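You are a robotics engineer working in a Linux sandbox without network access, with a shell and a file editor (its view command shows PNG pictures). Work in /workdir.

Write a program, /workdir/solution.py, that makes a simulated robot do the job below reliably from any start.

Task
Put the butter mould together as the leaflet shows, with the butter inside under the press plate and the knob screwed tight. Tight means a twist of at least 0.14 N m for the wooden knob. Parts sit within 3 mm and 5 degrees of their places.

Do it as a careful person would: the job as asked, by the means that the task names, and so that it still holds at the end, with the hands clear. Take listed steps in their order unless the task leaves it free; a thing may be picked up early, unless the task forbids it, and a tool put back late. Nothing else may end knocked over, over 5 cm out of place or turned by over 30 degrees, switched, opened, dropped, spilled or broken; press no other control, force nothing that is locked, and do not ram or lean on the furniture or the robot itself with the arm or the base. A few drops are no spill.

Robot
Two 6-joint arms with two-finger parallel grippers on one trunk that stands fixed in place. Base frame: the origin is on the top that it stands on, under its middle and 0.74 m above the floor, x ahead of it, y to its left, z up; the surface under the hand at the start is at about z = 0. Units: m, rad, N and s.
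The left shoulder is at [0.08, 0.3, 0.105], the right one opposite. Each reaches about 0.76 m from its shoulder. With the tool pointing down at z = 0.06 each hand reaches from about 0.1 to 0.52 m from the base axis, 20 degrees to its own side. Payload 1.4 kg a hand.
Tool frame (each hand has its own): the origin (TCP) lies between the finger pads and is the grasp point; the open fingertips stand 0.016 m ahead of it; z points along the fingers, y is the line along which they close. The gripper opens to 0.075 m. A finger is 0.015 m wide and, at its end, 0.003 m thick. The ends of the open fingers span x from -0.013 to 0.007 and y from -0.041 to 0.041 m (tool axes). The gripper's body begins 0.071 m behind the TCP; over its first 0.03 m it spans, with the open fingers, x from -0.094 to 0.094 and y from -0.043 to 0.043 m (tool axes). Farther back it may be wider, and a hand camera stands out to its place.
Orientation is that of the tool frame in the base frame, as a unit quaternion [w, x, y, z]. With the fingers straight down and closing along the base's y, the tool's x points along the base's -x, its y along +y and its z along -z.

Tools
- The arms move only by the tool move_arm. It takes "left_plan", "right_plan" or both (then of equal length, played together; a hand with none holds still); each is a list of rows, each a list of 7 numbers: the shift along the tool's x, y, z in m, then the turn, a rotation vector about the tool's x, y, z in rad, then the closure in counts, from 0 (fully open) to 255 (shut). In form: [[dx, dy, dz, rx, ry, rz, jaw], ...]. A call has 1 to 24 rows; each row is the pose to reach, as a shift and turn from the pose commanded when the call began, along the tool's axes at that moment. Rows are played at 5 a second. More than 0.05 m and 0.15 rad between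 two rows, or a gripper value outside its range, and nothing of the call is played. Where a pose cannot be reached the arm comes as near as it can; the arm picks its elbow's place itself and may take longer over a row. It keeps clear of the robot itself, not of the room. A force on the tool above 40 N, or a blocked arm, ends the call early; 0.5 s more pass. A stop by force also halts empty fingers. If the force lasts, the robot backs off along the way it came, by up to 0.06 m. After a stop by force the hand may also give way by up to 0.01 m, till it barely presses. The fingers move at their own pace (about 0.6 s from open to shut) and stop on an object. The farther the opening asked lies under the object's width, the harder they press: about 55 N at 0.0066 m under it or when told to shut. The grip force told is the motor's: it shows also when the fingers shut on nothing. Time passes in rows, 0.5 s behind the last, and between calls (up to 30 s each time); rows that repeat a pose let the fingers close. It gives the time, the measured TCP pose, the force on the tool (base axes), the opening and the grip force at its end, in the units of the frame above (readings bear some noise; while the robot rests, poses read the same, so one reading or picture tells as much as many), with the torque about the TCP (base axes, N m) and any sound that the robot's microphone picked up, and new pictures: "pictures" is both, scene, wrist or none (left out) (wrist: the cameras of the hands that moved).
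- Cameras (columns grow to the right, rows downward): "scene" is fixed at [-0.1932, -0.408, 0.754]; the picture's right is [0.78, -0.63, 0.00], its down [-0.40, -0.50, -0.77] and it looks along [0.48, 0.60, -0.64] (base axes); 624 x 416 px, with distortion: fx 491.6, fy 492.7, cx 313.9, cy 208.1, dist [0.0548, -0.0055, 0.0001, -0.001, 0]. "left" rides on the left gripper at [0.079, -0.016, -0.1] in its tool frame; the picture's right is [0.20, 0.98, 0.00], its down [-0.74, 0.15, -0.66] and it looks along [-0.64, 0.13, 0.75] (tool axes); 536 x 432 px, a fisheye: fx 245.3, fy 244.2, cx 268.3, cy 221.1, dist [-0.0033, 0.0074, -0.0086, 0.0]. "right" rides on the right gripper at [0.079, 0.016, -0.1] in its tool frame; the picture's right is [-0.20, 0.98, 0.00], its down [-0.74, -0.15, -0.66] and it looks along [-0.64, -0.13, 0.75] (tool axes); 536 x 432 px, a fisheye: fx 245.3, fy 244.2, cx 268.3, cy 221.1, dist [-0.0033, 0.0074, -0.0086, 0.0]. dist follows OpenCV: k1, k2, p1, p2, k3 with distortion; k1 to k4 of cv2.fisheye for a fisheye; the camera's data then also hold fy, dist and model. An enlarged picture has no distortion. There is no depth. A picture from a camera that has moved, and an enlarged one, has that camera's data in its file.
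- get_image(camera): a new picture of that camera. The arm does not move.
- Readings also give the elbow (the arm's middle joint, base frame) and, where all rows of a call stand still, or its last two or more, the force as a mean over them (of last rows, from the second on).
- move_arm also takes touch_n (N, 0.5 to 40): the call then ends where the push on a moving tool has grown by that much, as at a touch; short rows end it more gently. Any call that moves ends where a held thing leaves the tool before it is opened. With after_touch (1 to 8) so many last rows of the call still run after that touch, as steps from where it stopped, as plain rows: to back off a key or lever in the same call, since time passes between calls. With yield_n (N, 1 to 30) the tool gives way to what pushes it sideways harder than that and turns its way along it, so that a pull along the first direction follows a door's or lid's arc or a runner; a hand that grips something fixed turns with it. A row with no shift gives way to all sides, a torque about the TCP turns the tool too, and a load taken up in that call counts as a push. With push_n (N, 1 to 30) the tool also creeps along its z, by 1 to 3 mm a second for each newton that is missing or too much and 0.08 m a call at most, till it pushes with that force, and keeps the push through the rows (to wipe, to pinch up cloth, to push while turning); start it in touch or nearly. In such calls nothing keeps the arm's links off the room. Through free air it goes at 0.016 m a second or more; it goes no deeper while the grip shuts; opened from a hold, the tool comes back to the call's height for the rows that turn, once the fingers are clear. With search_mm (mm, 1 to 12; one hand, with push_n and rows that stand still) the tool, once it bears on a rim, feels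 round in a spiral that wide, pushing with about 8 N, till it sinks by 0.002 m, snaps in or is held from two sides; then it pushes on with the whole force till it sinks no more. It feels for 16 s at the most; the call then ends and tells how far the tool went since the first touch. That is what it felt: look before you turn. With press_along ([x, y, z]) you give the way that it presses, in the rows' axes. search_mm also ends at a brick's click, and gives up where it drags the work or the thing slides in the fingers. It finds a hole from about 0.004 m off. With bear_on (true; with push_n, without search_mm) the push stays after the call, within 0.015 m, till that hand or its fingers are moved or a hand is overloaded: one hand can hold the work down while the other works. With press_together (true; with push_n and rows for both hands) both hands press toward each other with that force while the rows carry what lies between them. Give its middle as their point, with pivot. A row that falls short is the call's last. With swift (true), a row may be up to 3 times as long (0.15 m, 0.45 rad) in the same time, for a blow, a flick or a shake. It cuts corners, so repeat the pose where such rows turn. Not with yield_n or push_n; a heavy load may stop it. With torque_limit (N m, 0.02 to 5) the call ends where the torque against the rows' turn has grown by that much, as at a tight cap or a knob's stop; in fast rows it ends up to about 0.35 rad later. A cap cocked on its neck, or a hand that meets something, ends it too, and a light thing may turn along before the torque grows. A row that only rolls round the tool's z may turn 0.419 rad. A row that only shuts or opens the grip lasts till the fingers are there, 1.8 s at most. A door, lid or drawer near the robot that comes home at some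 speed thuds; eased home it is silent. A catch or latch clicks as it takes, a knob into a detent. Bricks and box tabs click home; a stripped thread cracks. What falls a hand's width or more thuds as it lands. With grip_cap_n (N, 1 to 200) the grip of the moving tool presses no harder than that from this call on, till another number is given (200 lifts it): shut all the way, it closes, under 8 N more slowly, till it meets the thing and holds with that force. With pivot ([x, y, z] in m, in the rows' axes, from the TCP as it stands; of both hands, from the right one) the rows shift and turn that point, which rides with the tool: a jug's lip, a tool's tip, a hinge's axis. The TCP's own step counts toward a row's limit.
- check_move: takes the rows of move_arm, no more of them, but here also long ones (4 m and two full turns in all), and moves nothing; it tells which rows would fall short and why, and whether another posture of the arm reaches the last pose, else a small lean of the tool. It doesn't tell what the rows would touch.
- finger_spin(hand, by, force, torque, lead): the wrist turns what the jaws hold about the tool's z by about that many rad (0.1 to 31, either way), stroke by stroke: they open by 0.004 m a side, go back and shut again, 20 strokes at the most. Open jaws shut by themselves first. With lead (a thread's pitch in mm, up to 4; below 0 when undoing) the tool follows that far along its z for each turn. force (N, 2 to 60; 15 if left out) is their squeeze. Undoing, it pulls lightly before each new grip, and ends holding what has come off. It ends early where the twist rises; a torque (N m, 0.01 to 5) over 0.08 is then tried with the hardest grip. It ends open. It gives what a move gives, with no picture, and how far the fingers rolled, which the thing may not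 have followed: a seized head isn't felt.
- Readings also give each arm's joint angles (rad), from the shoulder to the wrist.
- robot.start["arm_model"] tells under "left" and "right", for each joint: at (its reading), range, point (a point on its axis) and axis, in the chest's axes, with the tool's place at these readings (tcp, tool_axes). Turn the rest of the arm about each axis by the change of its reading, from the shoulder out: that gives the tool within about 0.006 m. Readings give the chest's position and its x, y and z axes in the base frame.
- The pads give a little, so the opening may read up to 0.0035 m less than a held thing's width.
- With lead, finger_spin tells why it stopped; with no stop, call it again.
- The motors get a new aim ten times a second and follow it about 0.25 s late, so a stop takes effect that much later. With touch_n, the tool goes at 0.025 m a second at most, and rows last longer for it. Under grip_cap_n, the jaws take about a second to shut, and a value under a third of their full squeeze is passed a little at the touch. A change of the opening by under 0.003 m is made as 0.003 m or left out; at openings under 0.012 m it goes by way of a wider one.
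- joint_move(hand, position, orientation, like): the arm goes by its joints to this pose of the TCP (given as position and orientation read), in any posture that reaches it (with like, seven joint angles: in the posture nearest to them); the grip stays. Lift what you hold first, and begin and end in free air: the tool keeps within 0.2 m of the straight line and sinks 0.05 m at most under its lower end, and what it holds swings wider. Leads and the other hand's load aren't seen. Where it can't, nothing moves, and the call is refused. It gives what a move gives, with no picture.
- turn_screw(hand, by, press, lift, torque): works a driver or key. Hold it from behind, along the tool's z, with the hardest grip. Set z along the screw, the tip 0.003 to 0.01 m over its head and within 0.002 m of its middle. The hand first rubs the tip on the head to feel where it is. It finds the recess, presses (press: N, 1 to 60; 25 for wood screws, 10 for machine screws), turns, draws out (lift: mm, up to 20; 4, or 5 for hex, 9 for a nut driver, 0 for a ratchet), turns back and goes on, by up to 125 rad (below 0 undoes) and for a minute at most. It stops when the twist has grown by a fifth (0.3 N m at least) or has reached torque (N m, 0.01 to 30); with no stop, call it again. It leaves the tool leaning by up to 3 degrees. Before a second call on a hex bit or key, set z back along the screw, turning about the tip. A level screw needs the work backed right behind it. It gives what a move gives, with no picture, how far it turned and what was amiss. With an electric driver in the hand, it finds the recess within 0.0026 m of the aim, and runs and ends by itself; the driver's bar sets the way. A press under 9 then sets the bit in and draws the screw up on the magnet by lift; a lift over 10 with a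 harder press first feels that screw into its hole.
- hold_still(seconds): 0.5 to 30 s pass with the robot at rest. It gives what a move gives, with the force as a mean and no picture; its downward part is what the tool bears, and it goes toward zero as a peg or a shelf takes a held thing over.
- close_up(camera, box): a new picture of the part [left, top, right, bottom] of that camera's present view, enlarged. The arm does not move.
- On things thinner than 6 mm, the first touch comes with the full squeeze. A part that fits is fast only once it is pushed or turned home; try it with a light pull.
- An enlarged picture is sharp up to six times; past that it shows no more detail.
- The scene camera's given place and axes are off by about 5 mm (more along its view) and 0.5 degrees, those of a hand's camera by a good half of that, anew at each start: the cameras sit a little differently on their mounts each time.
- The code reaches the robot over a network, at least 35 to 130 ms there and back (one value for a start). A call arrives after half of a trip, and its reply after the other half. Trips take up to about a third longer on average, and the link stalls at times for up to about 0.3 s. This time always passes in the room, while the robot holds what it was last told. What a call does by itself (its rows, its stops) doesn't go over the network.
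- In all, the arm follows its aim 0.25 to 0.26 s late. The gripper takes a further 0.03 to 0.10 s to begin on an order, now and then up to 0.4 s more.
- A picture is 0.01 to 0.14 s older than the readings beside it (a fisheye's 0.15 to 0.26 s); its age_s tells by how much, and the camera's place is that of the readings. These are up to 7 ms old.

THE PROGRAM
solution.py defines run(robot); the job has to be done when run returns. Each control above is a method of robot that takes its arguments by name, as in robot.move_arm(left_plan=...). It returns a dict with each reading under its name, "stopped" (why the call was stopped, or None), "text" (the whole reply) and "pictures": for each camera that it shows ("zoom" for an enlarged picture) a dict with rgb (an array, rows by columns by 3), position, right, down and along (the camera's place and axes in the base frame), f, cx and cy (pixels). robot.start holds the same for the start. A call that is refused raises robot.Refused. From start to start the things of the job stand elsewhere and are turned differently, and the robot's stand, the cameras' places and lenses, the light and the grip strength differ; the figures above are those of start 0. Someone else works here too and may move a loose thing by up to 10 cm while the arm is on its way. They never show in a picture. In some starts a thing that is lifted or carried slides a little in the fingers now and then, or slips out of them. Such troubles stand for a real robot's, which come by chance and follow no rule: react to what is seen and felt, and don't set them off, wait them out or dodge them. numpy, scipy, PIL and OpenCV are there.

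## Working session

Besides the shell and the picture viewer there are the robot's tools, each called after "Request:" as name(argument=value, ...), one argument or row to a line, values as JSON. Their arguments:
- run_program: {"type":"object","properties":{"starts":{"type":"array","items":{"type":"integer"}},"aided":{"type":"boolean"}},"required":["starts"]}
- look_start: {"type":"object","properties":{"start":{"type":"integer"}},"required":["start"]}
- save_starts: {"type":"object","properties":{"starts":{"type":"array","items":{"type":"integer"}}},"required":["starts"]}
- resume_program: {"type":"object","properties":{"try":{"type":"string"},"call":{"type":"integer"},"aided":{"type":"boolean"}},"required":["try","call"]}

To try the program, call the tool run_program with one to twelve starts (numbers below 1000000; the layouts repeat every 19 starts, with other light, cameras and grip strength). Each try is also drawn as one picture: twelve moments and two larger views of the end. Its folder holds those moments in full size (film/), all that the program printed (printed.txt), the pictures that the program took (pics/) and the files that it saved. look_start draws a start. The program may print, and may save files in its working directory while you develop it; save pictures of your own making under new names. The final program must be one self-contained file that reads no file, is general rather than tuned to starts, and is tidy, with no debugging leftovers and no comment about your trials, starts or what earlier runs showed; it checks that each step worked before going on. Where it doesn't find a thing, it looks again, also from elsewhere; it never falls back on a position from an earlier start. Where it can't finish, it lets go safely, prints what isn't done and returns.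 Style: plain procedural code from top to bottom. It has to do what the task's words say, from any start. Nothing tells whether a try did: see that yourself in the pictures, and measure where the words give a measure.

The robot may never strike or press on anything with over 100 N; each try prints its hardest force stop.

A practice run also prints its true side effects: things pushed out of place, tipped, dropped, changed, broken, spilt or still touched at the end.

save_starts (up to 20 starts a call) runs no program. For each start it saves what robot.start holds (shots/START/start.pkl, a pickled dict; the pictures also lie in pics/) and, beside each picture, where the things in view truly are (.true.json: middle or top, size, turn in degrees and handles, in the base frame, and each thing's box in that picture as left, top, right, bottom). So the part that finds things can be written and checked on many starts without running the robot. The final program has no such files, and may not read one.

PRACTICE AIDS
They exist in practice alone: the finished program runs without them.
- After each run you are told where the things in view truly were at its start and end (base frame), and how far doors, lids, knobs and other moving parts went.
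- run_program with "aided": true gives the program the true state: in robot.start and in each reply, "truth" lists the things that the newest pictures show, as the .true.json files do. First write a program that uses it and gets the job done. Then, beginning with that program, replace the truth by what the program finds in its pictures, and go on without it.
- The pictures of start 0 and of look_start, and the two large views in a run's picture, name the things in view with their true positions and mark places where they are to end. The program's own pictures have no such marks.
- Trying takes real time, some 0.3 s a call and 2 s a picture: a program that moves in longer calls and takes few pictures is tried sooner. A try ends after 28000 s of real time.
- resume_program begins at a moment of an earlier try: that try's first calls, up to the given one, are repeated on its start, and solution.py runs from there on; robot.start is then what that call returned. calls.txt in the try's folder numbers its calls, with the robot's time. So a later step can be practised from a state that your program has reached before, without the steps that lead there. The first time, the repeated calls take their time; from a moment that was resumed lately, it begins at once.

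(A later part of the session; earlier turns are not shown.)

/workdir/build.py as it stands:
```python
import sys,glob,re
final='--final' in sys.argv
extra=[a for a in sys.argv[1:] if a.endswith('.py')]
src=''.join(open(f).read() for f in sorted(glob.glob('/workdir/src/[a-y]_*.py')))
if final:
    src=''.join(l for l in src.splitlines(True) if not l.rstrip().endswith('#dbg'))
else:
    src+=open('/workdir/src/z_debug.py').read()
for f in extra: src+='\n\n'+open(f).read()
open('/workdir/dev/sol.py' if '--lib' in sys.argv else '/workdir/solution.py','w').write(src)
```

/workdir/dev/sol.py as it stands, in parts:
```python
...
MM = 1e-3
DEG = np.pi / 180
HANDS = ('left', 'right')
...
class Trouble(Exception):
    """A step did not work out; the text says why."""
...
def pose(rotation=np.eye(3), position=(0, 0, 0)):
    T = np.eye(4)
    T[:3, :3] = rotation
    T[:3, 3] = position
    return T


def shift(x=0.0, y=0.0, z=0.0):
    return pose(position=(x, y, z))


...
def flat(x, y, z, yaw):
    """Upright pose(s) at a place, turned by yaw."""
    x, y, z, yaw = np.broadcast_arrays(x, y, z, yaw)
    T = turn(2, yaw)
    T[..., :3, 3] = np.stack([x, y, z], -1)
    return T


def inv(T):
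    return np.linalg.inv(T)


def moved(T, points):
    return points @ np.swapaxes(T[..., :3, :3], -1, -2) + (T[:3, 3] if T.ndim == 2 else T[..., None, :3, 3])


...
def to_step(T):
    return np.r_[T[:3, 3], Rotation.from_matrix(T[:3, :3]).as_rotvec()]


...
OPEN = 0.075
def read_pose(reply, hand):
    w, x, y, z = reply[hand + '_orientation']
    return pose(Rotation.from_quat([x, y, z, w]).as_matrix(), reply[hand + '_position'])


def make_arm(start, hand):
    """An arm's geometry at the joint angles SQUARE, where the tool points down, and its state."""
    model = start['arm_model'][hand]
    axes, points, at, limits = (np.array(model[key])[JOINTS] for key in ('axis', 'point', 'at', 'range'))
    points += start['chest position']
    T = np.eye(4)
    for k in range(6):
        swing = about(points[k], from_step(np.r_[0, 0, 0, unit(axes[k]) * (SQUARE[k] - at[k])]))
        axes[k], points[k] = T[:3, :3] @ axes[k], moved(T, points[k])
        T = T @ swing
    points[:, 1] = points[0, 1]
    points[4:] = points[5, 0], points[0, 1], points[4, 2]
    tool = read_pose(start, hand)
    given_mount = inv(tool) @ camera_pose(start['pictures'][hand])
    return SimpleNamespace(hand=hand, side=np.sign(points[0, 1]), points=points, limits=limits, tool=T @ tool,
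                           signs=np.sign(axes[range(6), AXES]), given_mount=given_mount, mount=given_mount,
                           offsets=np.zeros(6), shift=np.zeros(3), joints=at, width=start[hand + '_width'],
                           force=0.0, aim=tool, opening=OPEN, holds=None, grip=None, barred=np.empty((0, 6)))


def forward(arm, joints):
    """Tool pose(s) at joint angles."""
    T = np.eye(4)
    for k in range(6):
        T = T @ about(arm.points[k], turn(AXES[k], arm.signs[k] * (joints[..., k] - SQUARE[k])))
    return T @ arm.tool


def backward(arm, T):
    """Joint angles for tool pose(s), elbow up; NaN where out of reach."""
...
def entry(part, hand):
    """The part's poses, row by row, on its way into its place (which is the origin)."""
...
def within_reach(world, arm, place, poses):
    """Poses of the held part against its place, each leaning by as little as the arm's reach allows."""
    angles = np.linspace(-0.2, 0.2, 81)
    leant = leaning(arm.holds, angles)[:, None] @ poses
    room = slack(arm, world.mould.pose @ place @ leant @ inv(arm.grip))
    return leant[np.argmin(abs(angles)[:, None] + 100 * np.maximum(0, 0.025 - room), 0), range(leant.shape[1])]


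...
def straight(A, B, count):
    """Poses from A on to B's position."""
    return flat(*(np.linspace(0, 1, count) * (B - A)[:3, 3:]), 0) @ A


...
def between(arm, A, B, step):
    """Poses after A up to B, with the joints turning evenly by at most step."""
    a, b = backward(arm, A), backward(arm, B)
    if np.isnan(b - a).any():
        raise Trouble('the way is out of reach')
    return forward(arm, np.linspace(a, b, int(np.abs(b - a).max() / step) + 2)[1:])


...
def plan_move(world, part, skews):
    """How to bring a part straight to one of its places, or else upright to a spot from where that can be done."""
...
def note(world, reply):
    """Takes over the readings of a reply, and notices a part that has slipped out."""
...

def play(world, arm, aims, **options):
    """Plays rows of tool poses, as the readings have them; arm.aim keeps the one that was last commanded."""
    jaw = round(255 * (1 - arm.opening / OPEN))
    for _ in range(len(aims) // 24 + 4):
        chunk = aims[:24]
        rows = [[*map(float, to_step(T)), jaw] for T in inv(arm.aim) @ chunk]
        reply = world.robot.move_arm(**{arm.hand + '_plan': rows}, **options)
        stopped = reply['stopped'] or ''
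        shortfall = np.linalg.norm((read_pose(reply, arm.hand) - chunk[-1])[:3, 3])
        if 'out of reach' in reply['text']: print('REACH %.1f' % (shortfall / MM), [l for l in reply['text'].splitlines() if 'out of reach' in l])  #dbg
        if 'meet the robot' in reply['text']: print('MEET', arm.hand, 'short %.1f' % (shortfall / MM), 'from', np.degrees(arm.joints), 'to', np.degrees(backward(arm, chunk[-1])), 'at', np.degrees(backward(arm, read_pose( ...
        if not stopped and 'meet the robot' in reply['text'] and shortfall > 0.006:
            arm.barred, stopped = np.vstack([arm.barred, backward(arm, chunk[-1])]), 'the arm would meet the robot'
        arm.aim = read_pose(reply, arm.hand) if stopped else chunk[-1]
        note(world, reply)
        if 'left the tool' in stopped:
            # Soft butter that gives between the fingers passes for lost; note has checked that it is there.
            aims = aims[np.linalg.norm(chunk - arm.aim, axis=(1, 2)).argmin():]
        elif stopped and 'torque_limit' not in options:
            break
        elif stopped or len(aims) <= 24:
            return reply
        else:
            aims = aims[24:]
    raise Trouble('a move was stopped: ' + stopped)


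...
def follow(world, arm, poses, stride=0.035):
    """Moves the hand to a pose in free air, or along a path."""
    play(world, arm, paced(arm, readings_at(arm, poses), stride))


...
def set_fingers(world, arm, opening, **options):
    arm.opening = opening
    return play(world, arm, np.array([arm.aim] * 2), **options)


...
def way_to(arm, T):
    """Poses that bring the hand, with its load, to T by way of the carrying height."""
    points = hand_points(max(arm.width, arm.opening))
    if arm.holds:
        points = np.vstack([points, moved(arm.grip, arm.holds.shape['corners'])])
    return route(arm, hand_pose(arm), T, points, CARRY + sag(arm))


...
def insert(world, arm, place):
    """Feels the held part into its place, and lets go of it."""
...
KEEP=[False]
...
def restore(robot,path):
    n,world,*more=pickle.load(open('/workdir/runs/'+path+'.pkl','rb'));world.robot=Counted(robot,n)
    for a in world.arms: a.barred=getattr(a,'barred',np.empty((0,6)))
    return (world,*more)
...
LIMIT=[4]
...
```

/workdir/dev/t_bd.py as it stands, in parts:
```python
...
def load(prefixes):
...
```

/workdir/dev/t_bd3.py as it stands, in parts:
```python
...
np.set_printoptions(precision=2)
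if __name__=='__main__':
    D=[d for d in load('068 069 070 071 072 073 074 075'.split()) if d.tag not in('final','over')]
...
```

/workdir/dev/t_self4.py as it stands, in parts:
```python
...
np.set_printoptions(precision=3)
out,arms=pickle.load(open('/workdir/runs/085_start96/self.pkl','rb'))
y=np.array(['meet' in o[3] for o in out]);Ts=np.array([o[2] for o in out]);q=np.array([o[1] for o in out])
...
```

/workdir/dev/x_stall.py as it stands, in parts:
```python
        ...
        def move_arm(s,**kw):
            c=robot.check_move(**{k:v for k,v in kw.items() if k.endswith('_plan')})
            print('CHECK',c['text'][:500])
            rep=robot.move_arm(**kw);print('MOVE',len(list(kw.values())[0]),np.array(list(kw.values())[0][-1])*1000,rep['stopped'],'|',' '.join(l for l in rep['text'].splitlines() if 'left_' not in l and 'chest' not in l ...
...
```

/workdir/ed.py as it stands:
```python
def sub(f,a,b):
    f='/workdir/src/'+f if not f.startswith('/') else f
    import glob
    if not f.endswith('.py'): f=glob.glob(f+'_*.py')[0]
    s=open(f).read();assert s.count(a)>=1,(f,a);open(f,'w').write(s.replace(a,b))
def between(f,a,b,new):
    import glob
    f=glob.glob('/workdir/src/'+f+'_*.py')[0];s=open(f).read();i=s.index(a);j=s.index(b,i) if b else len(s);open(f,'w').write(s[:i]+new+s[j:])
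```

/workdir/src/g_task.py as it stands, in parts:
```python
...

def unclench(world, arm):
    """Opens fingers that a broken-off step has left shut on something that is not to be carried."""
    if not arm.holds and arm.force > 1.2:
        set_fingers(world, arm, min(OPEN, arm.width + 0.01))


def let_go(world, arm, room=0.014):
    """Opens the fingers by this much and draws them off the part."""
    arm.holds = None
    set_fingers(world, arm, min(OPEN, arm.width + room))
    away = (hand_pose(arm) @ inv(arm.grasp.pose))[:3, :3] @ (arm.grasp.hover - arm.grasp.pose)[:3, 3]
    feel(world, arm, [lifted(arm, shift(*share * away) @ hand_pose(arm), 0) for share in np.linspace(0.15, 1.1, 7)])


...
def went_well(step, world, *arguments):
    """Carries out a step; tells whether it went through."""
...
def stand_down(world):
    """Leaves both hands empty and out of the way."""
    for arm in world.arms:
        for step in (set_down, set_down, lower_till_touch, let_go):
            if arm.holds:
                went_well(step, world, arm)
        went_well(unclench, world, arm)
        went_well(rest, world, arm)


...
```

```bash
cd /workdir && PYTHONPATH=. python3 - <<'E'
from ed import *
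between('c', "def crowding(arm, T):", None, '''# Balls round the hand camera, the gripper's body and the wrist, in the tool frame.
BALLS = np.array([(0.082, 0, -0.096), (-0.031, 0, -0.053), (-0.044, 0, -0.166)])


def crowding(arm, T):
    """How far the hand comes into the room that the robot keeps round this arm's foot, the mast and the other arm."""
    balls = moved(T, BALLS)
    own = (0.12, 0.16, 0) - np.linalg.norm(balls - arm.points[0], axis=-1)
    mast = (0.15, 0.22, 0.175) - np.linalg.norm(balls[..., :2] - (-0.118, 0), axis=-1)
    other = (0.1, 0.155, 0.165) - np.linalg.norm(balls[..., :2] - arm.points[0, :2] * (1, -1), axis=-1)
    return np.max([own, mast, other], (0, -1), initial=0)
''')
E
python3 build.py --lib && cat > dev/t_crowd.py <<'E'
import sys;sys.path.insert(0,'/workdir/dev')
import sol,glob,io,contextlib
from sol import *
new=sol.crowding
def old(arm,T):
    centres, radii = np.array([(0.082, 0, -0.096), (-0.031, 0, -0.053)]), (0.12, 0.16)
    return (radii - np.linalg.norm(moved(T, centres) - arm.points[0], axis=-1)).max(-1, initial=0)
out,arms=pickle.load(open('/workdir/runs/085_start96/self.pkl','rb'))
y=np.array(['meet' in o[3] for o in out]);c=np.array([new(arms[HANDS.index(o[0])],o[2]) for o in out])
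print([(m,int((y&(c<=m)).sum()),int((~y&(c>m)).sum())) for m in (0,.01,.02,.03)])
class U(pickle.Unpickler):
    def find_class(s,m,n): return getattr(sol,n) if m in('<run_path>','__main__') else super().find_class(m,n)
n=0
for s in range(73,92):
    d=glob.glob('/workdir/runs/07[78]_start%d'%s)[0]
    for name in 'side2 side1 end2 end1 clamp2 clamp1 butter1 plate1 knob1'.split():
        w=U(open(d+'/'+name+'.pkl','rb')).load()[1];kind=name[:-1]
        part=next(t for t in w.things if t.kind==kind)
        if part.lost: continue
        res=[]
        for f in (old,new):
            sol.crowding=f;sol.RANDOM=np.random.default_rng(0);p=plan_move(w,part,[0])
            res.append(None if not p else (p.arm.hand,'%.1f'%np.arccos(-.9999*p.grasp.pose[2,2]),'relay' if p.place is None else 'c %.3f %.3f'%(new(p.arm,part.pose@p.grasp.pose),new(p.arm,w.mould.pose@p.place@p.grasp.pose))))
        n+=1
        if res[0]!=res[1]: print(s,name,res)
print(n)
E
python3 dev/t_crowd.py
```

```text
[(0, 5, 207), (0.01, 11, 140), (0.02, 21, 90), (0.03, 37, 54)]
171
```

```bash
cd /workdir && PYTHONPATH=. python3 - <<'E'
from ed import *
sub('c', "holds=None, grip=None, barred=np.empty((0, 6)))", "holds=None, grip=None, halted=False,\n                           barred=np.empty((0, 6)))")
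between('e', "def play(world, arm, aims, **options):", "        arm.aim = read_pose(reply, arm.hand) if stopped", '''def plan_of(arm, aims):
    """The rows that take an arm through tool poses, as the readings have them."""
    jaw = round(255 * (1 - arm.opening / OPEN))
    return {arm.hand + '_plan': [[*map(float, to_step(T)), jaw] for T in inv(arm.aim) @ aims]}


def play(world, arm, aims, **options):
    """Plays rows of tool poses, as the readings have them; arm.aim keeps the one that was last commanded."""
    for _ in range(len(aims) // 24 + 4):
        chunk = aims[:24]
        reply = world.robot.move_arm(**plan_of(arm, chunk), **options)
        stopped = reply['stopped'] or ''
        gone, shortfall = (np.linalg.norm((read_pose(reply, arm.hand) - T)[:3, 3])
                           for T in (forward(arm, arm.joints), chunk[-1]))
        if 'out of reach' in reply['text']: print('REACH %.1f' % (shortfall / MM), [l for l in reply['text'].splitlines() if 'out of reach' in l])  #dbg
        if 'would meet' in reply['text']: print('MEET', arm.hand, 'gone %.1f short %.1f' % (gone / MM, shortfall / MM), 'from', np.degrees(arm.joints), 'to', np.degrees(backward(arm, chunk[-1])), read_pose(reply, arm.hand)[:3, 3] * 1e3, 'crowd %.3f' % crowding(arm, read_pose(reply, arm.hand)))  #dbg
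        if not stopped and 'would meet' in reply['text'] and shortfall > 0.006:
            arm.halted, stopped = True, 'the arm would meet the robot'
            if gone > 0.003 or shortfall < 0.03:
                arm.barred = np.vstack([arm.barred, backward(arm, chunk[-1])])
''')
between('g', "def unclench(world, arm):", "def let_go(", '''def recover(world, arm):
    """After a broken-off step, opens fingers that have shut on nothing to carry, and draws the arm off the robot."""
    if not arm.holds and arm.force > 1.2:
        set_fingers(world, arm, min(OPEN, arm.width + 0.01))
    if arm.halted:
        arm.halted = False
        for ahead, aside, up in ((1, 0, 4), (0, 0, 4), (2.5, 0, 4), (4, 0, 3), (2, -2, 3), (2, 2, 3), (4, 0, 0)):
            aims = straight(arm.aim, shift(*np.array([ahead, aside * arm.side, up]) / 100) @ arm.aim, 7)[1:]
            if 'fall short' not in world.robot.check_move(**plan_of(arm, aims))['text']:
                print('ESCAPE', ahead, aside, up)  #dbg
                play(world, arm, aims)
                break


''')
sub('g', "        unclench(world, arm)\n", "        recover(world, arm)\n")
sub('g', "went_well(unclench, world, arm)", "went_well(recover, world, arm)")
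sub('z', "a.barred=getattr(a,'barred',np.empty((0,6)))", "a.barred=getattr(a,'barred',np.empty((0,6)));a.halted=getattr(a,'halted',False)")
E
grep -n "def stand_down" -A10 src/g_task.py
cat > dev/x_probe.py <<'E'
@logged
def run(robot):
    KEEP[0]=True;LIMIT[0]=10
    world,=restore(robot,'080_start96/plate1')
    note(world,robot.start)
    for a in world.arms: a.aim=read_pose(robot.start,a.hand);a.opening=a.width
    part=next(t for t in world.things if t.kind=='plate');part.pose=flat(.181,-.118,0,-4*DEG)
    world.troubles=0
    while world.places['plate'] and world.troubles<10:
        went_well(next_step,world,'plate')
    stand_down(world)
    print('left',world.places['plate'],'troubles',world.troubles,file=sys.__stdout__)
E
python3 build.py dev/x_probe.py
```

```text
401:def stand_down(world):
402-    """Leaves both hands empty and out of the way."""
403-    for arm in world.arms:
404-        for step in (set_down, set_down, lower_till_touch, let_go):
405-            if arm.holds:
406-                went_well(step, world, arm)
407-        went_well(recover, world, arm)
408-        went_well(rest, world, arm)
409-
410-
411-def make_world(robot):
```

Request:
resume_program(
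  try="079_start96",
  call=358,
)

```text
start 96: the program ran to its end; ended at 842 s after 40 calls; force stops 0; side effects: none; picture: runs/086_start96/film.png
truly, at the start (base frame, m): mould base middle [0.296, 0.056, 0.011], turned -70.0 degrees; mould side middle [0.192, 0.408, 0.045], turned 111.0 degrees; mould end middle [0.397, 0.32, 0.04], turned -57.0 degrees; mould clamp middle [0.444, 0.106, 0.02], turned -3.0 degrees; mould side middle [0.248, 0.43, 0.045], turned 111.0 degrees; mould end middle [0.429, 0.27, 0.04], turned -57.0 degrees; mould clamp middle [0.109, -0.09, 0.02], turned -102.0 degrees; butter block middle [0.469, -0.092, 0.029], turned -87.0 degrees; press plate middle [0.289, -0.313, 0.016], turned 14.0 degrees; wooden knob middle [0.471, -0.313, 0.019], turned -165.0 degrees; side holder middle [0.22, 0.419, 0.012], turned -69.0 degrees; butter dish middle [0.469, -0.092, 0.005], turned -87.0 degrees; end holder middle [0.413, 0.295, 0.012], turned -57.0 degrees; leaflet middle [0.651, 0.055, 0.133], turned -94.0 degrees; scrubbing brush middle [0.71, 0.573, 0.042], turned -96.0 degrees
truly, at the end (base frame, m): mould base middle [0.296, 0.056, 0.011], turned -70.0 degrees; mould side middle [0.329, 0.069, 0.047], turned 110.0 degrees; mould end middle [0.319, -0.006, 0.052], turned -70.0 degrees; mould clamp middle [0.267, 0.137, 0.072], turned 110.0 degrees; mould side middle [0.263, 0.045, 0.047], turned -70.0 degrees; mould end middle [0.274, 0.119, 0.052], turned -70.0 degrees; mould clamp middle [0.325, -0.024, 0.072], turned 110.0 degrees; butter block middle [0.296, 0.055, 0.047], turned -70.0 degrees; press plate middle [0.297, 0.055, 0.088], turned 110.0 degrees; wooden knob middle [0.471,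 -0.313, 0.019], turned -165.0 degrees; side holder middle [0.22, 0.419, 0.012], turned -69.0 degrees; end holder middle [0.413, 0.295, 0.012], turned -57.0 degrees
left [] troubles 2
```

```bash
cd /workdir && grep -a "MEET\|ESCAPE\|Trouble\|pick\|SEEK\|INSPECT\|TRIAL" runs/086_start96/full.txt | cut -c1-250
```

```text
pick plate left pitch 0.0 width 0.054 
MEET left gone 0.6 short 35.8 from [ 98.6  41.   88.6  50.  136.8 -84.6] to [  81.7   34.7   72.7   67.2   89.5 -102.9] [ 147.3 -134.9   38. ] crowd 0.012
Trouble: a move was stopped: the arm would meet the robot.
ESCAPE 4 0 3
pick plate left pitch 0.0 width 0.054 
MEET left gone 1.2 short 94.4 from [ 93.   37.8  91.2  45.3 135.7 -93. ] to [ 81.3  37.   55.   79.8 111.4 -10.1] [ 186.4 -135.3   49.5] crowd 0.000
Trouble: a move was stopped: the arm would meet the robot.
ESCAPE 1 0 4
pick plate left pitch 0.1 width 0.054 
TRIAL plate True 2.5 [-2.7 -0.4  1.2  0.3  1.2  0.2] []
INSPECT plate 0.41 267 3.6 [-0.1  0.2  3.4  0.1 -0.2 -0. ] []
```

```bash
cd /workdir && PYTHONPATH=. python3 - <<'E'
from ed import *
between('c', "    mast = (0.15", "    other = (0.1,", '''    mast = (0.15, 0.22, 0.185) - np.hypot(balls[..., 0] + 0.118, np.maximum(balls[..., 1] * arm.side, 0))
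''')
E
python3 build.py --lib && python3 dev/t_crowd.py; sed -n '/^BALLS/,$p' src/c_arm.py
```

```text
[(0, 4, 259), (0.01, 7, 184), (0.02, 14, 125), (0.03, 26, 81)]
171
BALLS = np.array([(0.082, 0, -0.096), (-0.031, 0, -0.053), (-0.044, 0, -0.166)])


def crowding(arm, T):
    """How far the hand comes into the room that the robot keeps round this arm's foot, the mast and the other arm."""
    balls = moved(T, BALLS)
    own = (0.12, 0.16, 0) - np.linalg.norm(balls - arm.points[0], axis=-1)
    mast = (0.15, 0.22, 0.185) - np.hypot(balls[..., 0] + 0.118, np.maximum(balls[..., 1] * arm.side, 0))
    other = (0.1, 0.155, 0.165) - np.linalg.norm(balls[..., :2] - arm.points[0, :2] * (1, -1), axis=-1)
    return np.max([own, mast, other], (0, -1), initial=0)
```

```bash
cd /workdir && cat dev/x_chaos.py; cat dev/chaos.txt; cat dev/sum.sh; du -sh runs; df -h /workdir | tail -1
```

```text
real_run=run;real_insert=insert
import os
SEED=int(os.path.basename(os.getcwd()).split('start')[1])+1000*int(os.path.basename(os.getcwd())[:3])
CH=np.random.default_rng(SEED);DONE=set()
KINDS=eval(open('/workdir/dev/chaos.txt').read())
def insert(world,arm,place):
    part=arm.holds;key=(part.kind,len(world.places[part.kind]))
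    if key not in DONE and CH.random()<KINDS.get(part.kind,0):
        DONE.add(key)
        way=entry(part,arm.grasp.pose);over=within_reach(world,arm,place,shift(z=0.005)@way[0])[0]
        path=way_to(arm,world.mould.pose@place@over@inv(arm.grip));f=CH.uniform(.15,.75)
        follow(world,arm,path[:max(2,int(f*len(path)))]);set_fingers(world,arm,min(OPEN,arm.width+.02))
        print('CHAOS drop',key,'%.2f'%f,part.pose[:3,3]*1e3)
        arm.holds,arm.opening,part.lost=None,OPEN,True
        raise Trouble('dropped on purpose')
    DONE.add(key)
    real_insert(world,arm,place)
@logged
def run(robot):
    KEEP[0]=True;LIMIT[0]=6
    real_run(robot)
    print(open('full.txt').read().splitlines()[-1],file=sys.__stdout__)
dict(side=.6,end=.6,clamp=.6,butter=.7,plate=1,knob=1)
#!/bin/bash
# anomalies of runs
for d in /workdir/runs/$1*; do echo "== $(basename $d)"; grep -a 'Trouble\|CHAOS\|relay\|False\|NUDG\|SEEK\|FAIL\|stopped in\|thud\|Error\|handover\|Not done' $d/full.txt | grep -av 'torque grew' | cut -c1-${2:-170}; done
53G	runs
/dev/vda        252G   55G   27G  68% /
```

```bash
cd /workdir && du -sh runs/078_start80 runs/078_start80/pics runs/079_start92; find runs -maxdepth 2 \( -name 'k[0-9][0-9][0-9]_*.pkl' -o -name survey.pkl \) -path 'runs/0[0-6]*' -delete; du -sh runs; df -h /workdir | tail -1
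cat > dev/x_chaos.py <<'E'
real_run=run;real_insert=insert
import os
SEED=int(os.path.basename(os.getcwd()).split('start')[1])+1000*int(os.path.basename(os.getcwd())[:3])
CH=np.random.default_rng(SEED);DONE=set()
KINDS=eval(open('/workdir/dev/chaos.txt').read())
def insert(world,arm,place):
    part=arm.holds;key=(part.kind,len(world.places[part.kind]))
    if key not in DONE and CH.random()<KINDS.get(part.kind,0):
        DONE.add(key)
        way=entry(part,arm.grasp.pose);over=within_reach(world,arm,place,shift(z=0.005)@way[0])[0]
        path=way_to(arm,world.mould.pose@place@over@inv(arm.grip));f=CH.uniform(.1,.6)
        follow(world,arm,path[:max(2,int(f*len(path)))]);set_fingers(world,arm,min(OPEN,arm.width+.02))
        print('CHAOS drop',key,'%.2f'%f,part.pose[:3,3]*1e3)
        arm.holds,arm.opening,part.lost=None,OPEN,True
        raise Trouble('dropped on purpose')
    DONE.add(key)
    real_insert(world,arm,place)
@logged
def run(robot):
    KEEP[0]=False;LIMIT[0]=10
    real_run(robot)
    print(open('full.txt').read().splitlines()[-1],file=sys.__stdout__)
E
echo "dict(side=.4,end=.35,clamp=.35,butter=.5,plate=.6,knob=.6)" > dev/chaos.txt
grep -ah "slipped" runs/0[5-8]*/full.txt runs/079*/printed.txt | sort | uniq -c; python3 build.py dev/x_chaos.py
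```

```text
562M	runs/078_start80
76M	runs/079_start92
26G	runs
/dev/vda        252G   28G   54G  35% /
      1 Trouble: the butter slipped out of the fingers.
      5 Trouble: the plate slipped out of the fingers.
      8 Trouble: the side slipped out of the fingers.
```

Request:
run_program(
  starts=[0,1,2,3,4,5,6,7],
  aided=true,
)

```text
start 0: the program ran to its end; ended at 1234 s after 549 calls; force stops 0; side effects: none; picture: runs/087_start0/film.png
truly, at the start (base frame, m): mould base middle [0.387, 0.336, 0.011], turned 26.0 degrees; mould side middle [0.215, 0.617, 0.045], turned 66.0 degrees; mould end middle [0.447, 0.556, 0.04], turned -102.0 degrees; mould clamp middle [0.165, 0.265, 0.02], turned -169.0 degrees; mould side middle [0.269, 0.592, 0.045], turned 66.0 degrees; mould end middle [0.435, 0.497, 0.04], turned -102.0 degrees; mould clamp middle [0.536, -0.099, 0.02], turned -16.0 degrees; butter block middle [0.44, 0.036, 0.029], turned -90.0 degrees; press plate middle [0.373, -0.167, 0.016], turned 59.0 degrees; wooden knob middle [0.139, -0.062, 0.019], turned -21.0 degrees; leaflet middle [0.644, 0.272, 0.133], turned -88.0 degrees; end holder middle [0.441, 0.526, 0.012], turned -102.0 degrees; butter dish middle [0.44, 0.036, 0.005], turned -90.0 degrees; side holder middle [0.242, 0.605, 0.012], turned -114.0 degrees
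truly, at the end (base frame, m): mould base middle [0.387, 0.336, 0.011], turned 26.0 degrees; mould side middle [0.372, 0.368, 0.047], turned -154.0 degrees; mould end middle [0.328, 0.307, 0.052], turned -154.0 degrees; mould clamp middle [0.311, 0.298, 0.072], turned 26.0 degrees; mould side middle [0.403, 0.305, 0.047], turned 26.0 degrees; mould end middle [0.448, 0.365, 0.052], turned -154.0 degrees; mould clamp middle [0.464, 0.374, 0.072], turned -154.0 degrees; press plate middle [0.388, 0.337, 0.088], turned -153.0 degrees; wooden knob middle [0.388, 0.337, 0.111], turned 5.0 degrees; side holder middle [0.242, 0.605, 0.012], turned -114.0 degrees; end holder middle [0.441, 0.527, 0.012], turned -102.0 degrees
The mould is together and the knob is tight.

start 1: the program ran to its end; ended at 1314 s after 559 calls; force stops 0; side effects: none; picture: runs/087_start1/film.png
truly, at the start (base frame, m): mould base middle [0.296, 0.056, 0.011], turned -70.0 degrees; mould side middle [0.192, 0.408, 0.045], turned 111.0 degrees; mould end middle [0.397, 0.32, 0.04], turned -57.0 degrees; mould clamp middle [0.444, 0.106, 0.02], turned -3.0 degrees; mould side middle [0.248, 0.43, 0.045], turned 111.0 degrees; mould end middle [0.429, 0.27, 0.04], turned -57.0 degrees; mould clamp middle [0.109, -0.09, 0.02], turned -102.0 degrees; butter block middle [0.469, -0.092, 0.029], turned -87.0 degrees; press plate middle [0.289, -0.313, 0.016], turned 14.0 degrees; wooden knob middle [0.471, -0.313, 0.019], turned -165.0 degrees; side holder middle [0.22, 0.419, 0.012], turned -69.0 degrees; butter dish middle [0.469, -0.092, 0.005], turned -87.0 degrees; end holder middle [0.413, 0.295, 0.012], turned -57.0 degrees; leaflet middle [0.651, 0.055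, 0.133], turned -94.0 degrees; scrubbing brush middle [0.71, 0.573, 0.042], turned -96.0 degrees
truly, at the end (base frame, m): mould base middle [0.296, 0.056, 0.011], turned -70.0 degrees; mould side middle [0.263, 0.044, 0.047], turned -71.0 degrees; mould end middle [0.274, 0.119, 0.052], turned -70.0 degrees; mould clamp middle [0.267, 0.137, 0.072], turned 110.0 degrees; mould side middle [0.329, 0.068, 0.047], turned 109.0 degrees; mould end middle [0.318, -0.007, 0.052], turned -70.0 degrees; mould clamp middle [0.324, -0.024, 0.072], turned 109.0 degrees; butter block middle [0.296, 0.055, 0.047], turned -70.0 degrees; press plate middle [0.296, 0.056, 0.088], turned 110.0 degrees; wooden knob middle [0.296, 0.056, 0.111], turned -99.0 degrees; side holder middle [0.22, 0.419, 0.012], turned -69.0 degrees; end holder middle [0.413, 0.295, 0.012], turned -57.0 degrees
The mould is together and the knob is tight.

start 2: the program ran to its end; ended at 1762 s after 725 calls; force stops 0; side effects: none; picture: runs/087_start2/film.png
truly, at the start (base frame, m): mould base middle [0.228, 0.051, 0.011], turned -31.0 degrees; mould side middle [0.212, 0.358, 0.045], turned 81.0 degrees; mould end middle [0.47, 0.317, 0.04], turned -92.0 degrees; mould clamp middle [0.202, -0.151, 0.02], turned -173.0 degrees; mould side middle [0.271, 0.348, 0.045], turned 81.0 degrees; mould end middle [0.468, 0.257, 0.04], turned -92.0 degrees; mould clamp middle [0.244, -0.422, 0.02], turned -102.0 degrees; butter block middle [0.393, -0.167, 0.029], turned -95.0 degrees; press plate middle [0.274, -0.301, 0.016], turned -4.0 degrees; wooden knob middle [0.487, -0.272, 0.019], turned 109.0 degrees; end holder middle [0.469, 0.287, 0.012], turned -92.0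 degrees; butter dish middle [0.393, -0.167, 0.005], turned -95.0 degrees; side holder middle [0.241, 0.353, 0.012], turned -99.0 degrees; scrubbing brush middle [0.66, 0.523, 0.042], turned -96.0 degrees; leaflet middle [0.616, -0.003, 0.133], turned -93.0 degrees
truly, at the end (base frame, m): mould base middle [0.228, 0.051, 0.011], turned -31.0 degrees; mould side middle [0.21, 0.022, 0.047], turned -31.0 degrees; mould end middle [0.17, 0.086, 0.052], turned 149.0 degrees; mould clamp middle [0.301, 0.008, 0.072], turned 149.0 degrees; mould side middle [0.245, 0.082, 0.047], turned 149.0 degrees; mould end middle [0.285, 0.018, 0.052], turned 149.0 degrees; mould clamp middle [0.154, 0.095, 0.072], turned -31.0 degrees; press plate middle [0.227, 0.052, 0.088], turned -31.0 degrees; wooden knob middle [0.227, 0.052, 0.111], turned 29.0 degrees; side holder middle [0.241, 0.353, 0.012], turned -99.0 degrees; end holder middle [0.469, 0.287, 0.012], turned -93.0 degrees; butter dish middle [0.393, -0.167, 0.005], turned -95.0 degrees
The mould is together and the knob is tight.

start 3: the program ran to its end; ended at 2501 s after 962 calls; force stops 0; side effects: none; picture: runs/087_start3/film.png
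truly, at the start (base frame, m): mould base middle [0.348, 0.376, 0.011], turned 175.0 degrees; mould side middle [0.262, 0.634, 0.045], turned 76.0 degrees; mould end middle [0.504, 0.566, 0.04], turned -100.0 degrees; mould clamp middle [0.347, 0.233, 0.02], turned 22.0 degrees; mould side middle [0.32, 0.62, 0.045], turned 76.0 degrees; mould end middle [0.494, 0.507, 0.04], turned -100.0 degrees; mould clamp middle [0.259, 0.198, 0.02], turned -132.0 degrees; butter block middle [0.401, 0.013, 0.029], turned -78.0 degrees; press plate middle [0.178, 0.024, 0.016], turned -8.0 degrees; wooden knob middle [0.512, 0.278, 0.019], turned -9.0 degrees; leaflet middle [0.657, 0.238, 0.133], turned -88.0 degrees; end holder middle [0.499, 0.537, 0.012], turned -100.0 degrees; butter dish middle [0.401, 0.013, 0.005], turned -78.0 degrees; side holder middle [0.291, 0.627, 0.012], turned -104.0 degrees
truly, at the end (base frame, m): mould base middle [0.348, 0.376, 0.011], turned 175.0 degrees; mould side middle [0.351, 0.411, 0.047], turned 175.0 degrees; mould end middle [0.281, 0.382, 0.052], turned -5.0 degrees; mould clamp middle [0.433, 0.368, 0.072], turned 175.0 degrees; mould side middle [0.345, 0.341, 0.047], turned -5.0 degrees; mould end middle [0.414, 0.37, 0.052], turned -5.0 degrees; mould clamp middle [0.273, 0.215, 0.007], turned 36.0 degrees; butter block middle [0.346, 0.376, 0.047], turned -6.0 degrees; press plate middle [0.347, 0.376, 0.088], turned -6.0 degrees; wooden knob middle [0.347, 0.376, 0.111], turned -125.0 degrees; side holder middle [0.291, 0.627, 0.012], turned -104.0 degrees; end holder middle [0.499, 0.537, 0.012], turned -100.0 degrees
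The mould is together and the knob is tight.

start 4: the program ran to its end; ended at 988 s after 477 calls; force stops 0; side effects: none; picture: runs/087_start4/film.png
truly, at the start (base frame, m): mould base middle [0.227, -0.047, 0.011], turned -173.0 degrees; mould side middle [0.184, 0.187, 0.045], turned 78.0 degrees; mould end middle [0.414, 0.203, 0.04], turned -65.0 degrees; mould clamp middle [0.335, -0.283, 0.02], turned -13.0 degrees; mould side middle [0.242, 0.175, 0.045], turned 78.0 degrees; mould end middle [0.439, 0.149, 0.04], turned -65.0 degrees; mould clamp middle [0.477, 0.02, 0.02], turned 27.0 degrees; butter block middle [0.459, -0.212, 0.029], turned -86.0 degrees; press plate middle [0.208, -0.364, 0.016], turned -137.0 degrees; wooden knob middle [0.555, -0.293, 0.019], turned 172.0 degrees; butter dish middle [0.459, -0.212, 0.005], turned -86.0 degrees; end holder middle [0.427, 0.176, 0.012], turned -65.0 degrees; side holder middle [0.213, 0.181, 0.012], turned -102.0 degrees; leaflet middle [0.672, 0.049, 0.133], turned -91.0 degrees; scrubbing brush middle [0.71, 0.473, 0.042], turned -96.0 degrees
truly, at the end (base frame, m): mould base middle [0.226, -0.047, 0.011], turned -173.0 degrees; mould side middle [0.23, -0.082, 0.047], turned 7.0 degrees; mould end middle [0.293, -0.039, 0.052], turned -173.0 degrees; mould clamp middle [0.311, -0.037, 0.072], turned 7.0 degrees; mould side middle [0.222, -0.012, 0.047], turned -173.0 degrees; mould end middle [0.16, -0.055, 0.052], turned -173.0 degrees; mould clamp middle [0.142, -0.058, 0.072], turned -173.0 degrees; butter block middle [0.226, -0.047, 0.047], turned -173.0 degrees; press plate middle [0.227, -0.046, 0.088], turned -174.0 degrees; wooden knob middle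 [0.227, -0.046, 0.111], turned -134.0 degrees; side holder middle [0.213, 0.181, 0.012], turned -102.0 degrees; end holder middle [0.427, 0.176, 0.012], turned -65.0 degrees; butter dish middle [0.459, -0.212, 0.005], turned -86.0 degrees
The mould is together and the knob is tight.

start 5: the program ran to its end; ended at 1543 s after 625 calls; force stops 0; side effects: none; picture: runs/087_start5/film.png
truly, at the start (base frame, m): mould base middle [0.277, 0.307, 0.011], turned -157.0 degrees; mould side middle [0.193, 0.583, 0.045], turned 116.0 degrees; mould end middle [0.402, 0.558, 0.04], turned -55.0 degrees; mould clamp middle [0.164, 0.116, 0.02], turned 78.0 degrees; mould side middle [0.247, 0.609, 0.045], turned 116.0 degrees; mould end middle [0.436, 0.509, 0.04], turned -55.0 degrees; mould clamp middle [0.315, 0.109, 0.02], turned 128.0 degrees; butter block middle [0.45, 0.036, 0.029], turned -91.0 degrees; press plate middle [0.139, -0.089, 0.016], turned 15.0 degrees; wooden knob middle [0.324, -0.098, 0.019], turned 43.0 degrees; leaflet middle [0.639, 0.325, 0.133], turned -93.0 degrees; end holder middle [0.419, 0.534, 0.012], turned -55.0 degrees; butter dish middle [0.45, 0.036, 0.005], turned -91.0 degrees; side holder middle [0.22, 0.596, 0.012], turned -64.0 degrees
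truly, at the end (base frame, m): mould base middle [0.276, 0.307, 0.011], turned -157.0 degrees; mould side middle [0.263, 0.34, 0.047], turned -158.0 degrees; mould end middle [0.214, 0.282, 0.052], turned -158.0 degrees; mould clamp middle [0.355, 0.34, 0.072], turned 22.0 degrees; mould side middle [0.29, 0.275, 0.047], turned 22.0 degrees; mould end middle [0.338, 0.333, 0.052], turned 22.0 degrees; mould clamp middle [0.197, 0.274, 0.072], turned 22.0 degrees; press plate middle [0.276, 0.306, 0.088], turned 22.0 degrees; wooden knob middle [0.276, 0.306, 0.111], turned -45.0 degrees; side holder middle [0.22, 0.596, 0.012], turned -64.0 degrees; end holder middle [0.419, 0.534, 0.012], turned -56.0 degrees
The mould is together and the knob is tight.

start 6: the program ran to its end; ended at 1382 s after 642 calls; force stops 0; side effects: none; picture: runs/087_start6/film.png
truly, at the start (base frame, m): mould base middle [0.239, 0.212, 0.011], turned 81.0 degrees; mould side middle [0.167, 0.479, 0.045], turned 106.0 degrees; mould end middle [0.447, 0.378, 0.04], turned -115.0 degrees; mould clamp middle [0.336, -0.039, 0.02], turned -163.0 degrees; mould side middle [0.225, 0.495, 0.045], turned 106.0 degrees; mould end middle [0.422, 0.323, 0.04], turned -115.0 degrees; mould clamp middle [0.455, -0.149, 0.02], turned 48.0 degrees; butter block middle [0.482, 0.026, 0.029], turned -88.0 degrees; press plate middle [0.222, -0.027, 0.016], turned -118.0 degrees; wooden knob middle [0.38, 0.121, 0.019], turned 100.0 degrees; end holder middle [0.434, 0.35, 0.012], turned -115.0 degrees; leaflet middle [0.66, 0.227, 0.133], turned -91.0 degrees; side holder middle [0.196, 0.487, 0.012], turned -74.0 degrees; butter dish middle [0.482, 0.026, 0.005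], turned -88.0 degrees
truly, at the end (base frame, m): mould base middle [0.239, 0.212, 0.011], turned 81.0 degrees; mould side middle [0.204, 0.217, 0.047], turned -99.0 degrees; mould end middle [0.228, 0.146, 0.052], turned 81.0 degrees; mould clamp middle [0.225, 0.127, 0.072], turned -99.0 degrees; mould side middle [0.273, 0.206, 0.047], turned 81.0 degrees; mould end middle [0.249, 0.277, 0.052], turned -99.0 degrees; mould clamp middle [0.252, 0.296, 0.072], turned 81.0 degrees; press plate middle [0.239, 0.211, 0.088], turned -99.0 degrees; wooden knob middle [0.239, 0.211, 0.111], turned 29.0 degrees; side holder middle [0.196, 0.487, 0.012], turned -74.0 degrees; end holder middle [0.434, 0.351, 0.012], turned -115.0 degrees
The mould is together and the knob is tight.

start 7: the program ran to its end; ended at 1977 s after 787 calls; force stops 0; side effects: none; picture: runs/087_start7/film.png
truly, at the start (base frame, m): mould base middle [0.356, 0.331, 0.011], turned 3.0 degrees; mould side middle [0.227, 0.528, 0.045], turned 117.0 degrees; mould end middle [0.449, 0.529, 0.04], turned -58.0 degrees; mould clamp middle [0.337, -0.133, 0.02], turned -51.0 degrees; mould side middle [0.281, 0.556, 0.045], turned 117.0 degrees; mould end middle [0.48, 0.478, 0.04], turned -58.0 degrees; mould clamp middle [0.327, 0.171, 0.02], turned -86.0 degrees; butter block middle [0.472, 0.057, 0.029], turned -85.0 degrees; press plate middle [0.327, -0.014, 0.016], turned -16.0 degrees; wooden knob middle [0.342, 0.063, 0.019], turned -174.0 degrees; side holder middle [0.254, 0.542, 0.012], turned -63.0 degrees; end holder middle [0.465, 0.503, 0.012], turned -58.0 degrees; butter dish middle [0.472, 0.057, 0.005], turned -85.0 degrees
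truly, at the end (base frame, m): mould base middle [0.356, 0.331, 0.011], turned 3.0 degrees; mould side middle [0.358, 0.296, 0.047], turned 3.0 degrees; mould end middle [0.422, 0.333, 0.052], turned 3.0 degrees; mould clamp middle [0.27, 0.326, 0.072], turned -177.0 degrees; mould side middle [0.355, 0.365, 0.047], turned -177.0 degrees; mould end middle [0.289, 0.328, 0.052], turned 2.0 degrees; mould clamp middle [0.442, 0.334, 0.072], turned 3.0 degrees; press plate middle [0.356, 0.331, 0.088], turned -178.0 degrees; wooden knob middle [0.356, 0.331, 0.111], turned -4.0 degrees; side holder middle [0.254, 0.542, 0.012], turned -63.0 degrees; end holder middle [0.465, 0.503, 0.012], turned -58.0 degrees
The mould is together and the knob is tight.
```

```bash
cd /workdir && awk '/CHECKPOINT clamp2/{p=1} /CHECKPOINT butter1/{p=0} p' runs/087_start3/full.txt | grep -a 'CHAOS\|Trouble\|SEEK\|pick\|INSPECT\|TRIAL\|CHECK\|MEET\|ESC\|SET D' | cut -c1-230; ls runs/087_start3 | grep -i "clamp" | tr '\n' ' '
```

```text
CHECKPOINT clamp2 324
pick clamp left pitch 0.0 width 0.014 
TRIAL clamp True 0.0 [-0.7  0.4 -0.3  0.9  0.2 -0. ] [('true 0', 1)]
INSPECT clamp 0.53 198 0.6 [-0.1 -0.5  0.3 -0.1  0.3  0.1] [('true 0', 0)]
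CHECKPOINT clamp1 354
pick clamp left pitch 0.2 width 0.014 
Trouble: the clamp is not where it was.
CHECKPOINT trouble358 358
SEEK clamp 3 0.27 (0.32) [260.5 199.6   2. ] [-0.  1.  0.] ('err', array([-0.6,  0.6, -4.5]), 'tilt', 90, 'vs 89')
SEEK clamp 3 0.35 (0.36) [260.6 198.3   5.2] [ 0. -1.  0.] ('err', array([-0.5, -0.6, -1. ]), 'tilt', 90, 'vs 88')
SEEK clamp 16 0.46 (0.45) [259.9 198.6   6.1] [0. 1. 0.] ('err', array([-1.2, -0.3, -0.8]), 'tilt', 90, 'vs 90')
SEEK clamp 3 0.29 (0.31) [260.5 199.2   6.3] [-0. -1. -0.] ('err', array([-0.7,  0.4, -1.1]), 'tilt', 90, 'vs 91')
SEEK clamp 16 0.43 (0.43) [259.8 197.9   6.7] [ 0.  1. -0.] ('err', array([-1.3, -1. , -1. ]), 'tilt', 90, 'vs 92')
SEEK clamp 3 0.31 (0.31) [260.3 198.5   6. ] [-0. -1.  0.] ('err', array([-0.8, -0.5, -0.9]), 'tilt', 90, 'vs 90')
Trouble: the clamp is nowhere to be seen.
CHECKPOINT trouble464 464
SEEK clamp 3 0.30 (0.36) [260.6 198.8   2.1] [ 0. -1.  0.] ('err', array([-0.6, -0. , -4.7]), 'tilt', 90, 'vs 89')
SEEK clamp 3 0.36 (0.36) [260.6 198.9   6. ] [-0. -1.  0.] ('err', array([-0.5, -0. , -0.6]), 'tilt', 90, 'vs 89')
SEEK clamp 16 0.45 (0.45) [259.7 198.6   6.7] [0. 1. 0.] ('err', array([-1.4, -0.2, -0.3]), 'tilt', 90, 'vs 90')
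SEEK clamp 3 0.31 (0.36) [259.9 199.4   4.6] [-0. -1.  0.] ('err', array([-1.3,  0.5, -1.4]), 'tilt', 90, 'vs 87')
SEEK clamp 16 0.41 (0.41) [262.5 383.6  51. ] [ 0. -0.  1.] ('err', array([ 0.6, -0.4, -1. ]), 'tilt', 0, 'vs 0')
SEEK clamp 3 0.52 (0.52) [262.2 383.6  51.7] [-0. -0.  1.] ('err', array([ 0.5, -0.5, -0.3]), 'tilt', 0, 'vs 1')
pick clamp left pitch 0.7 width 0.014 relay
SET DOWN clamp [319.2 188.2   0. ] ('err', array([ 1.2, -0.8,  0. ]), 'tilt', 0, 'vs 0')
pick clamp left pitch 0.2 width 0.014 
Trouble: the clamp slipped out of the fingers.
CHECKPOINT trouble604 604
SEEK clamp 3 0.30 (0.36) [260.8 198.2   5.2] [0.  1.  0.1] ('err', array([-0.3, -0.7, -0.3]), 'tilt', 90, 'vs 86')
SEEK clamp 3 0.31 (0.35) [259.8 200.    5.2] [-0.  1. -0.] ('err', array([-1.3,  1.1, -2.1]), 'tilt', 90, 'vs 91')
SEEK clamp 16 0.48 (0.48) [318.3 178.   -0.7] [-0. -0.  1.] ('err', array([-0.6, -0.7, -0.8]), 'tilt', 0, 'vs 1')
SEEK clamp 3 0.35 (0.38) [260.3 198.8   5.4] [-0.  1.  0.] ('err', array([-0.9, -0.1, -1.1]), 'tilt', 90, 'vs 89')
SEEK clamp 16 0.44 (0.45) [319.6 177.3  -1.5] [-0. -0.  1.] ('err', array([ 0.3, -1. , -1.5]), 'tilt', 0, 'vs 2')
SEEK clamp 3 0.37 (0.39) [319.2 176.1  -1.2] [-0. -0.  1.] ('err', array([-0.1, -2.1, -1.2]), 'tilt', 0, 'vs 3')
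Trouble: the clamp is nowhere to be seen.
CHECKPOINT trouble711 711
SEEK clamp 3 0.24 (0.32) [292.1 213.   39.5] [ 0.   0.1 -1. ] ('err', array([19.5, -0.6, 12.6]), 'tilt', 90, 'vs 176')
SEEK clamp 3 0.40 (0.40) [318.7 178.   -2.5] [ 0. -0.  1.] ('err', array([-0.5, -0.7, -2.5]), 'tilt', 0, 'vs 1')
pick clamp left pitch 0.2 width 0.014 
TRIAL clamp True -1.2 [-1.  -0.1 -1.4  0.4  0.1 -0.1] [('true 0', 0)]
INSPECT clamp 0.53 253 -0.1 [-0.3 -0.3 -0.3 -0.  -0.2  0.1] [('true 0', 0)]
clamp1.pkl clamp2.pkl v056_refit_clamp.jpg v057_refit_clamp.jpg v058_work_clamp.jpg v059_work_clamp.jpg v060_work_clamp.jpg v061_insp_clamp.jpg v062_refit_clamp.jpg v063_seek_clamp.jpg v064_seek_clamp.jpg v065_seek_clamp.jpg v066_seek_clamp.jpg v067_seek_clamp.jpg v068_seek_clamp.jpg v069_seek_clamp.jpg v070_seek_clamp.jpg v071_seek_clamp.jpg v072_seek_clamp.jpg v073_seek_clamp.jpg v074_seek_clamp.jpg v075_refit_clamp.jpg v076_refit_clamp.jpg v077_refit_clamp.jpg v078_refit_clamp.jpg v079_refit_clamp.jpg v080_seek_clamp.jpg v081_seek_clamp.jpg v082_seek_clamp.jpg v083_seek_clamp.jpg v084_seek_clamp.jpg v085_seek_clamp.jpg v086_seek_clamp.jpg v087_seek_clamp.jpg v088_refit_clamp.jpg v089_refit_clamp.jpg v090_work_clamp.jpg v091_work_clamp.jpg v092_work_clamp.jpg v093_insp_clamp.jpg 
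```

```bash
cd /workdir && for s in 0 1 2 3 4 5 6 7; do echo "== $s: $(grep -ac CHAOS runs/087_start$s/full.txt) drops"; grep -a 'Trouble' runs/087_start$s/full.txt | grep -av purpose | sort | uniq -c; done
```

```text
== 0: 0 drops
      2 Trouble: a move was stopped: the arm would meet the robot.
      1 Trouble: the plate is not where it was.
      1 Trouble: the plate slipped out of the fingers.
      1 Trouble: the side slipped out of the fingers.
== 1: 0 drops
      1 Trouble: the butter slipped out of the fingers.
      2 Trouble: the end slipped out of the fingers.
      1 Trouble: the side slipped out of the fingers.
== 2: 0 drops
      1 Trouble: the clamp slipped out of the fingers.
      1 Trouble: the end is not where it was.
      2 Trouble: the end slipped out of the fingers.
      1 Trouble: the knob is not where it was.
      1 Trouble: the knob slipped out of the fingers.
      1 Trouble: the plate slipped out of the fingers.
      1 Trouble: the side slipped out of the fingers.
== 3: 0 drops
      1 Trouble: the clamp is not where it was.
      2 Trouble: the clamp is nowhere to be seen.
      1 Trouble: the clamp slipped out of the fingers.
      1 Trouble: the end is not where it was.
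      1 Trouble: the end lies another way round.
      1 Trouble: the end slipped out of the fingers.
      1 Trouble: the side slipped out of the fingers.
== 4: 0 drops
      1 Trouble: the clamp slipped out of the fingers.
      1 Trouble: the plate slipped out of the fingers.
== 5: 0 drops
      1 Trouble: the butter slipped out of the fingers.
      1 Trouble: the clamp slipped out of the fingers.
      1 Trouble: the end lies another way round.
      2 Trouble: the end slipped out of the fingers.
      1 Trouble: the knob slipped out of the fingers.
      1 Trouble: the plate slipped out of the fingers.
== 6: 0 drops
      1 Trouble: the end slipped out of the fingers.
      2 Trouble: the side slipped out of the fingers.
== 7: 0 drops
      1 Trouble: the clamp slipped out of the fingers.
      1 Trouble: the end is not where it was.
      1 Trouble: the end lies another way round.
      2 Trouble: the end slipped out of the fingers.
      1 Trouble: the knob is not where it was.
      1 Trouble: the knob slipped out of the fingers.
      1 Trouble: the plate slipped out of the fingers.
      2 Trouble: the side slipped out of the fingers.
```

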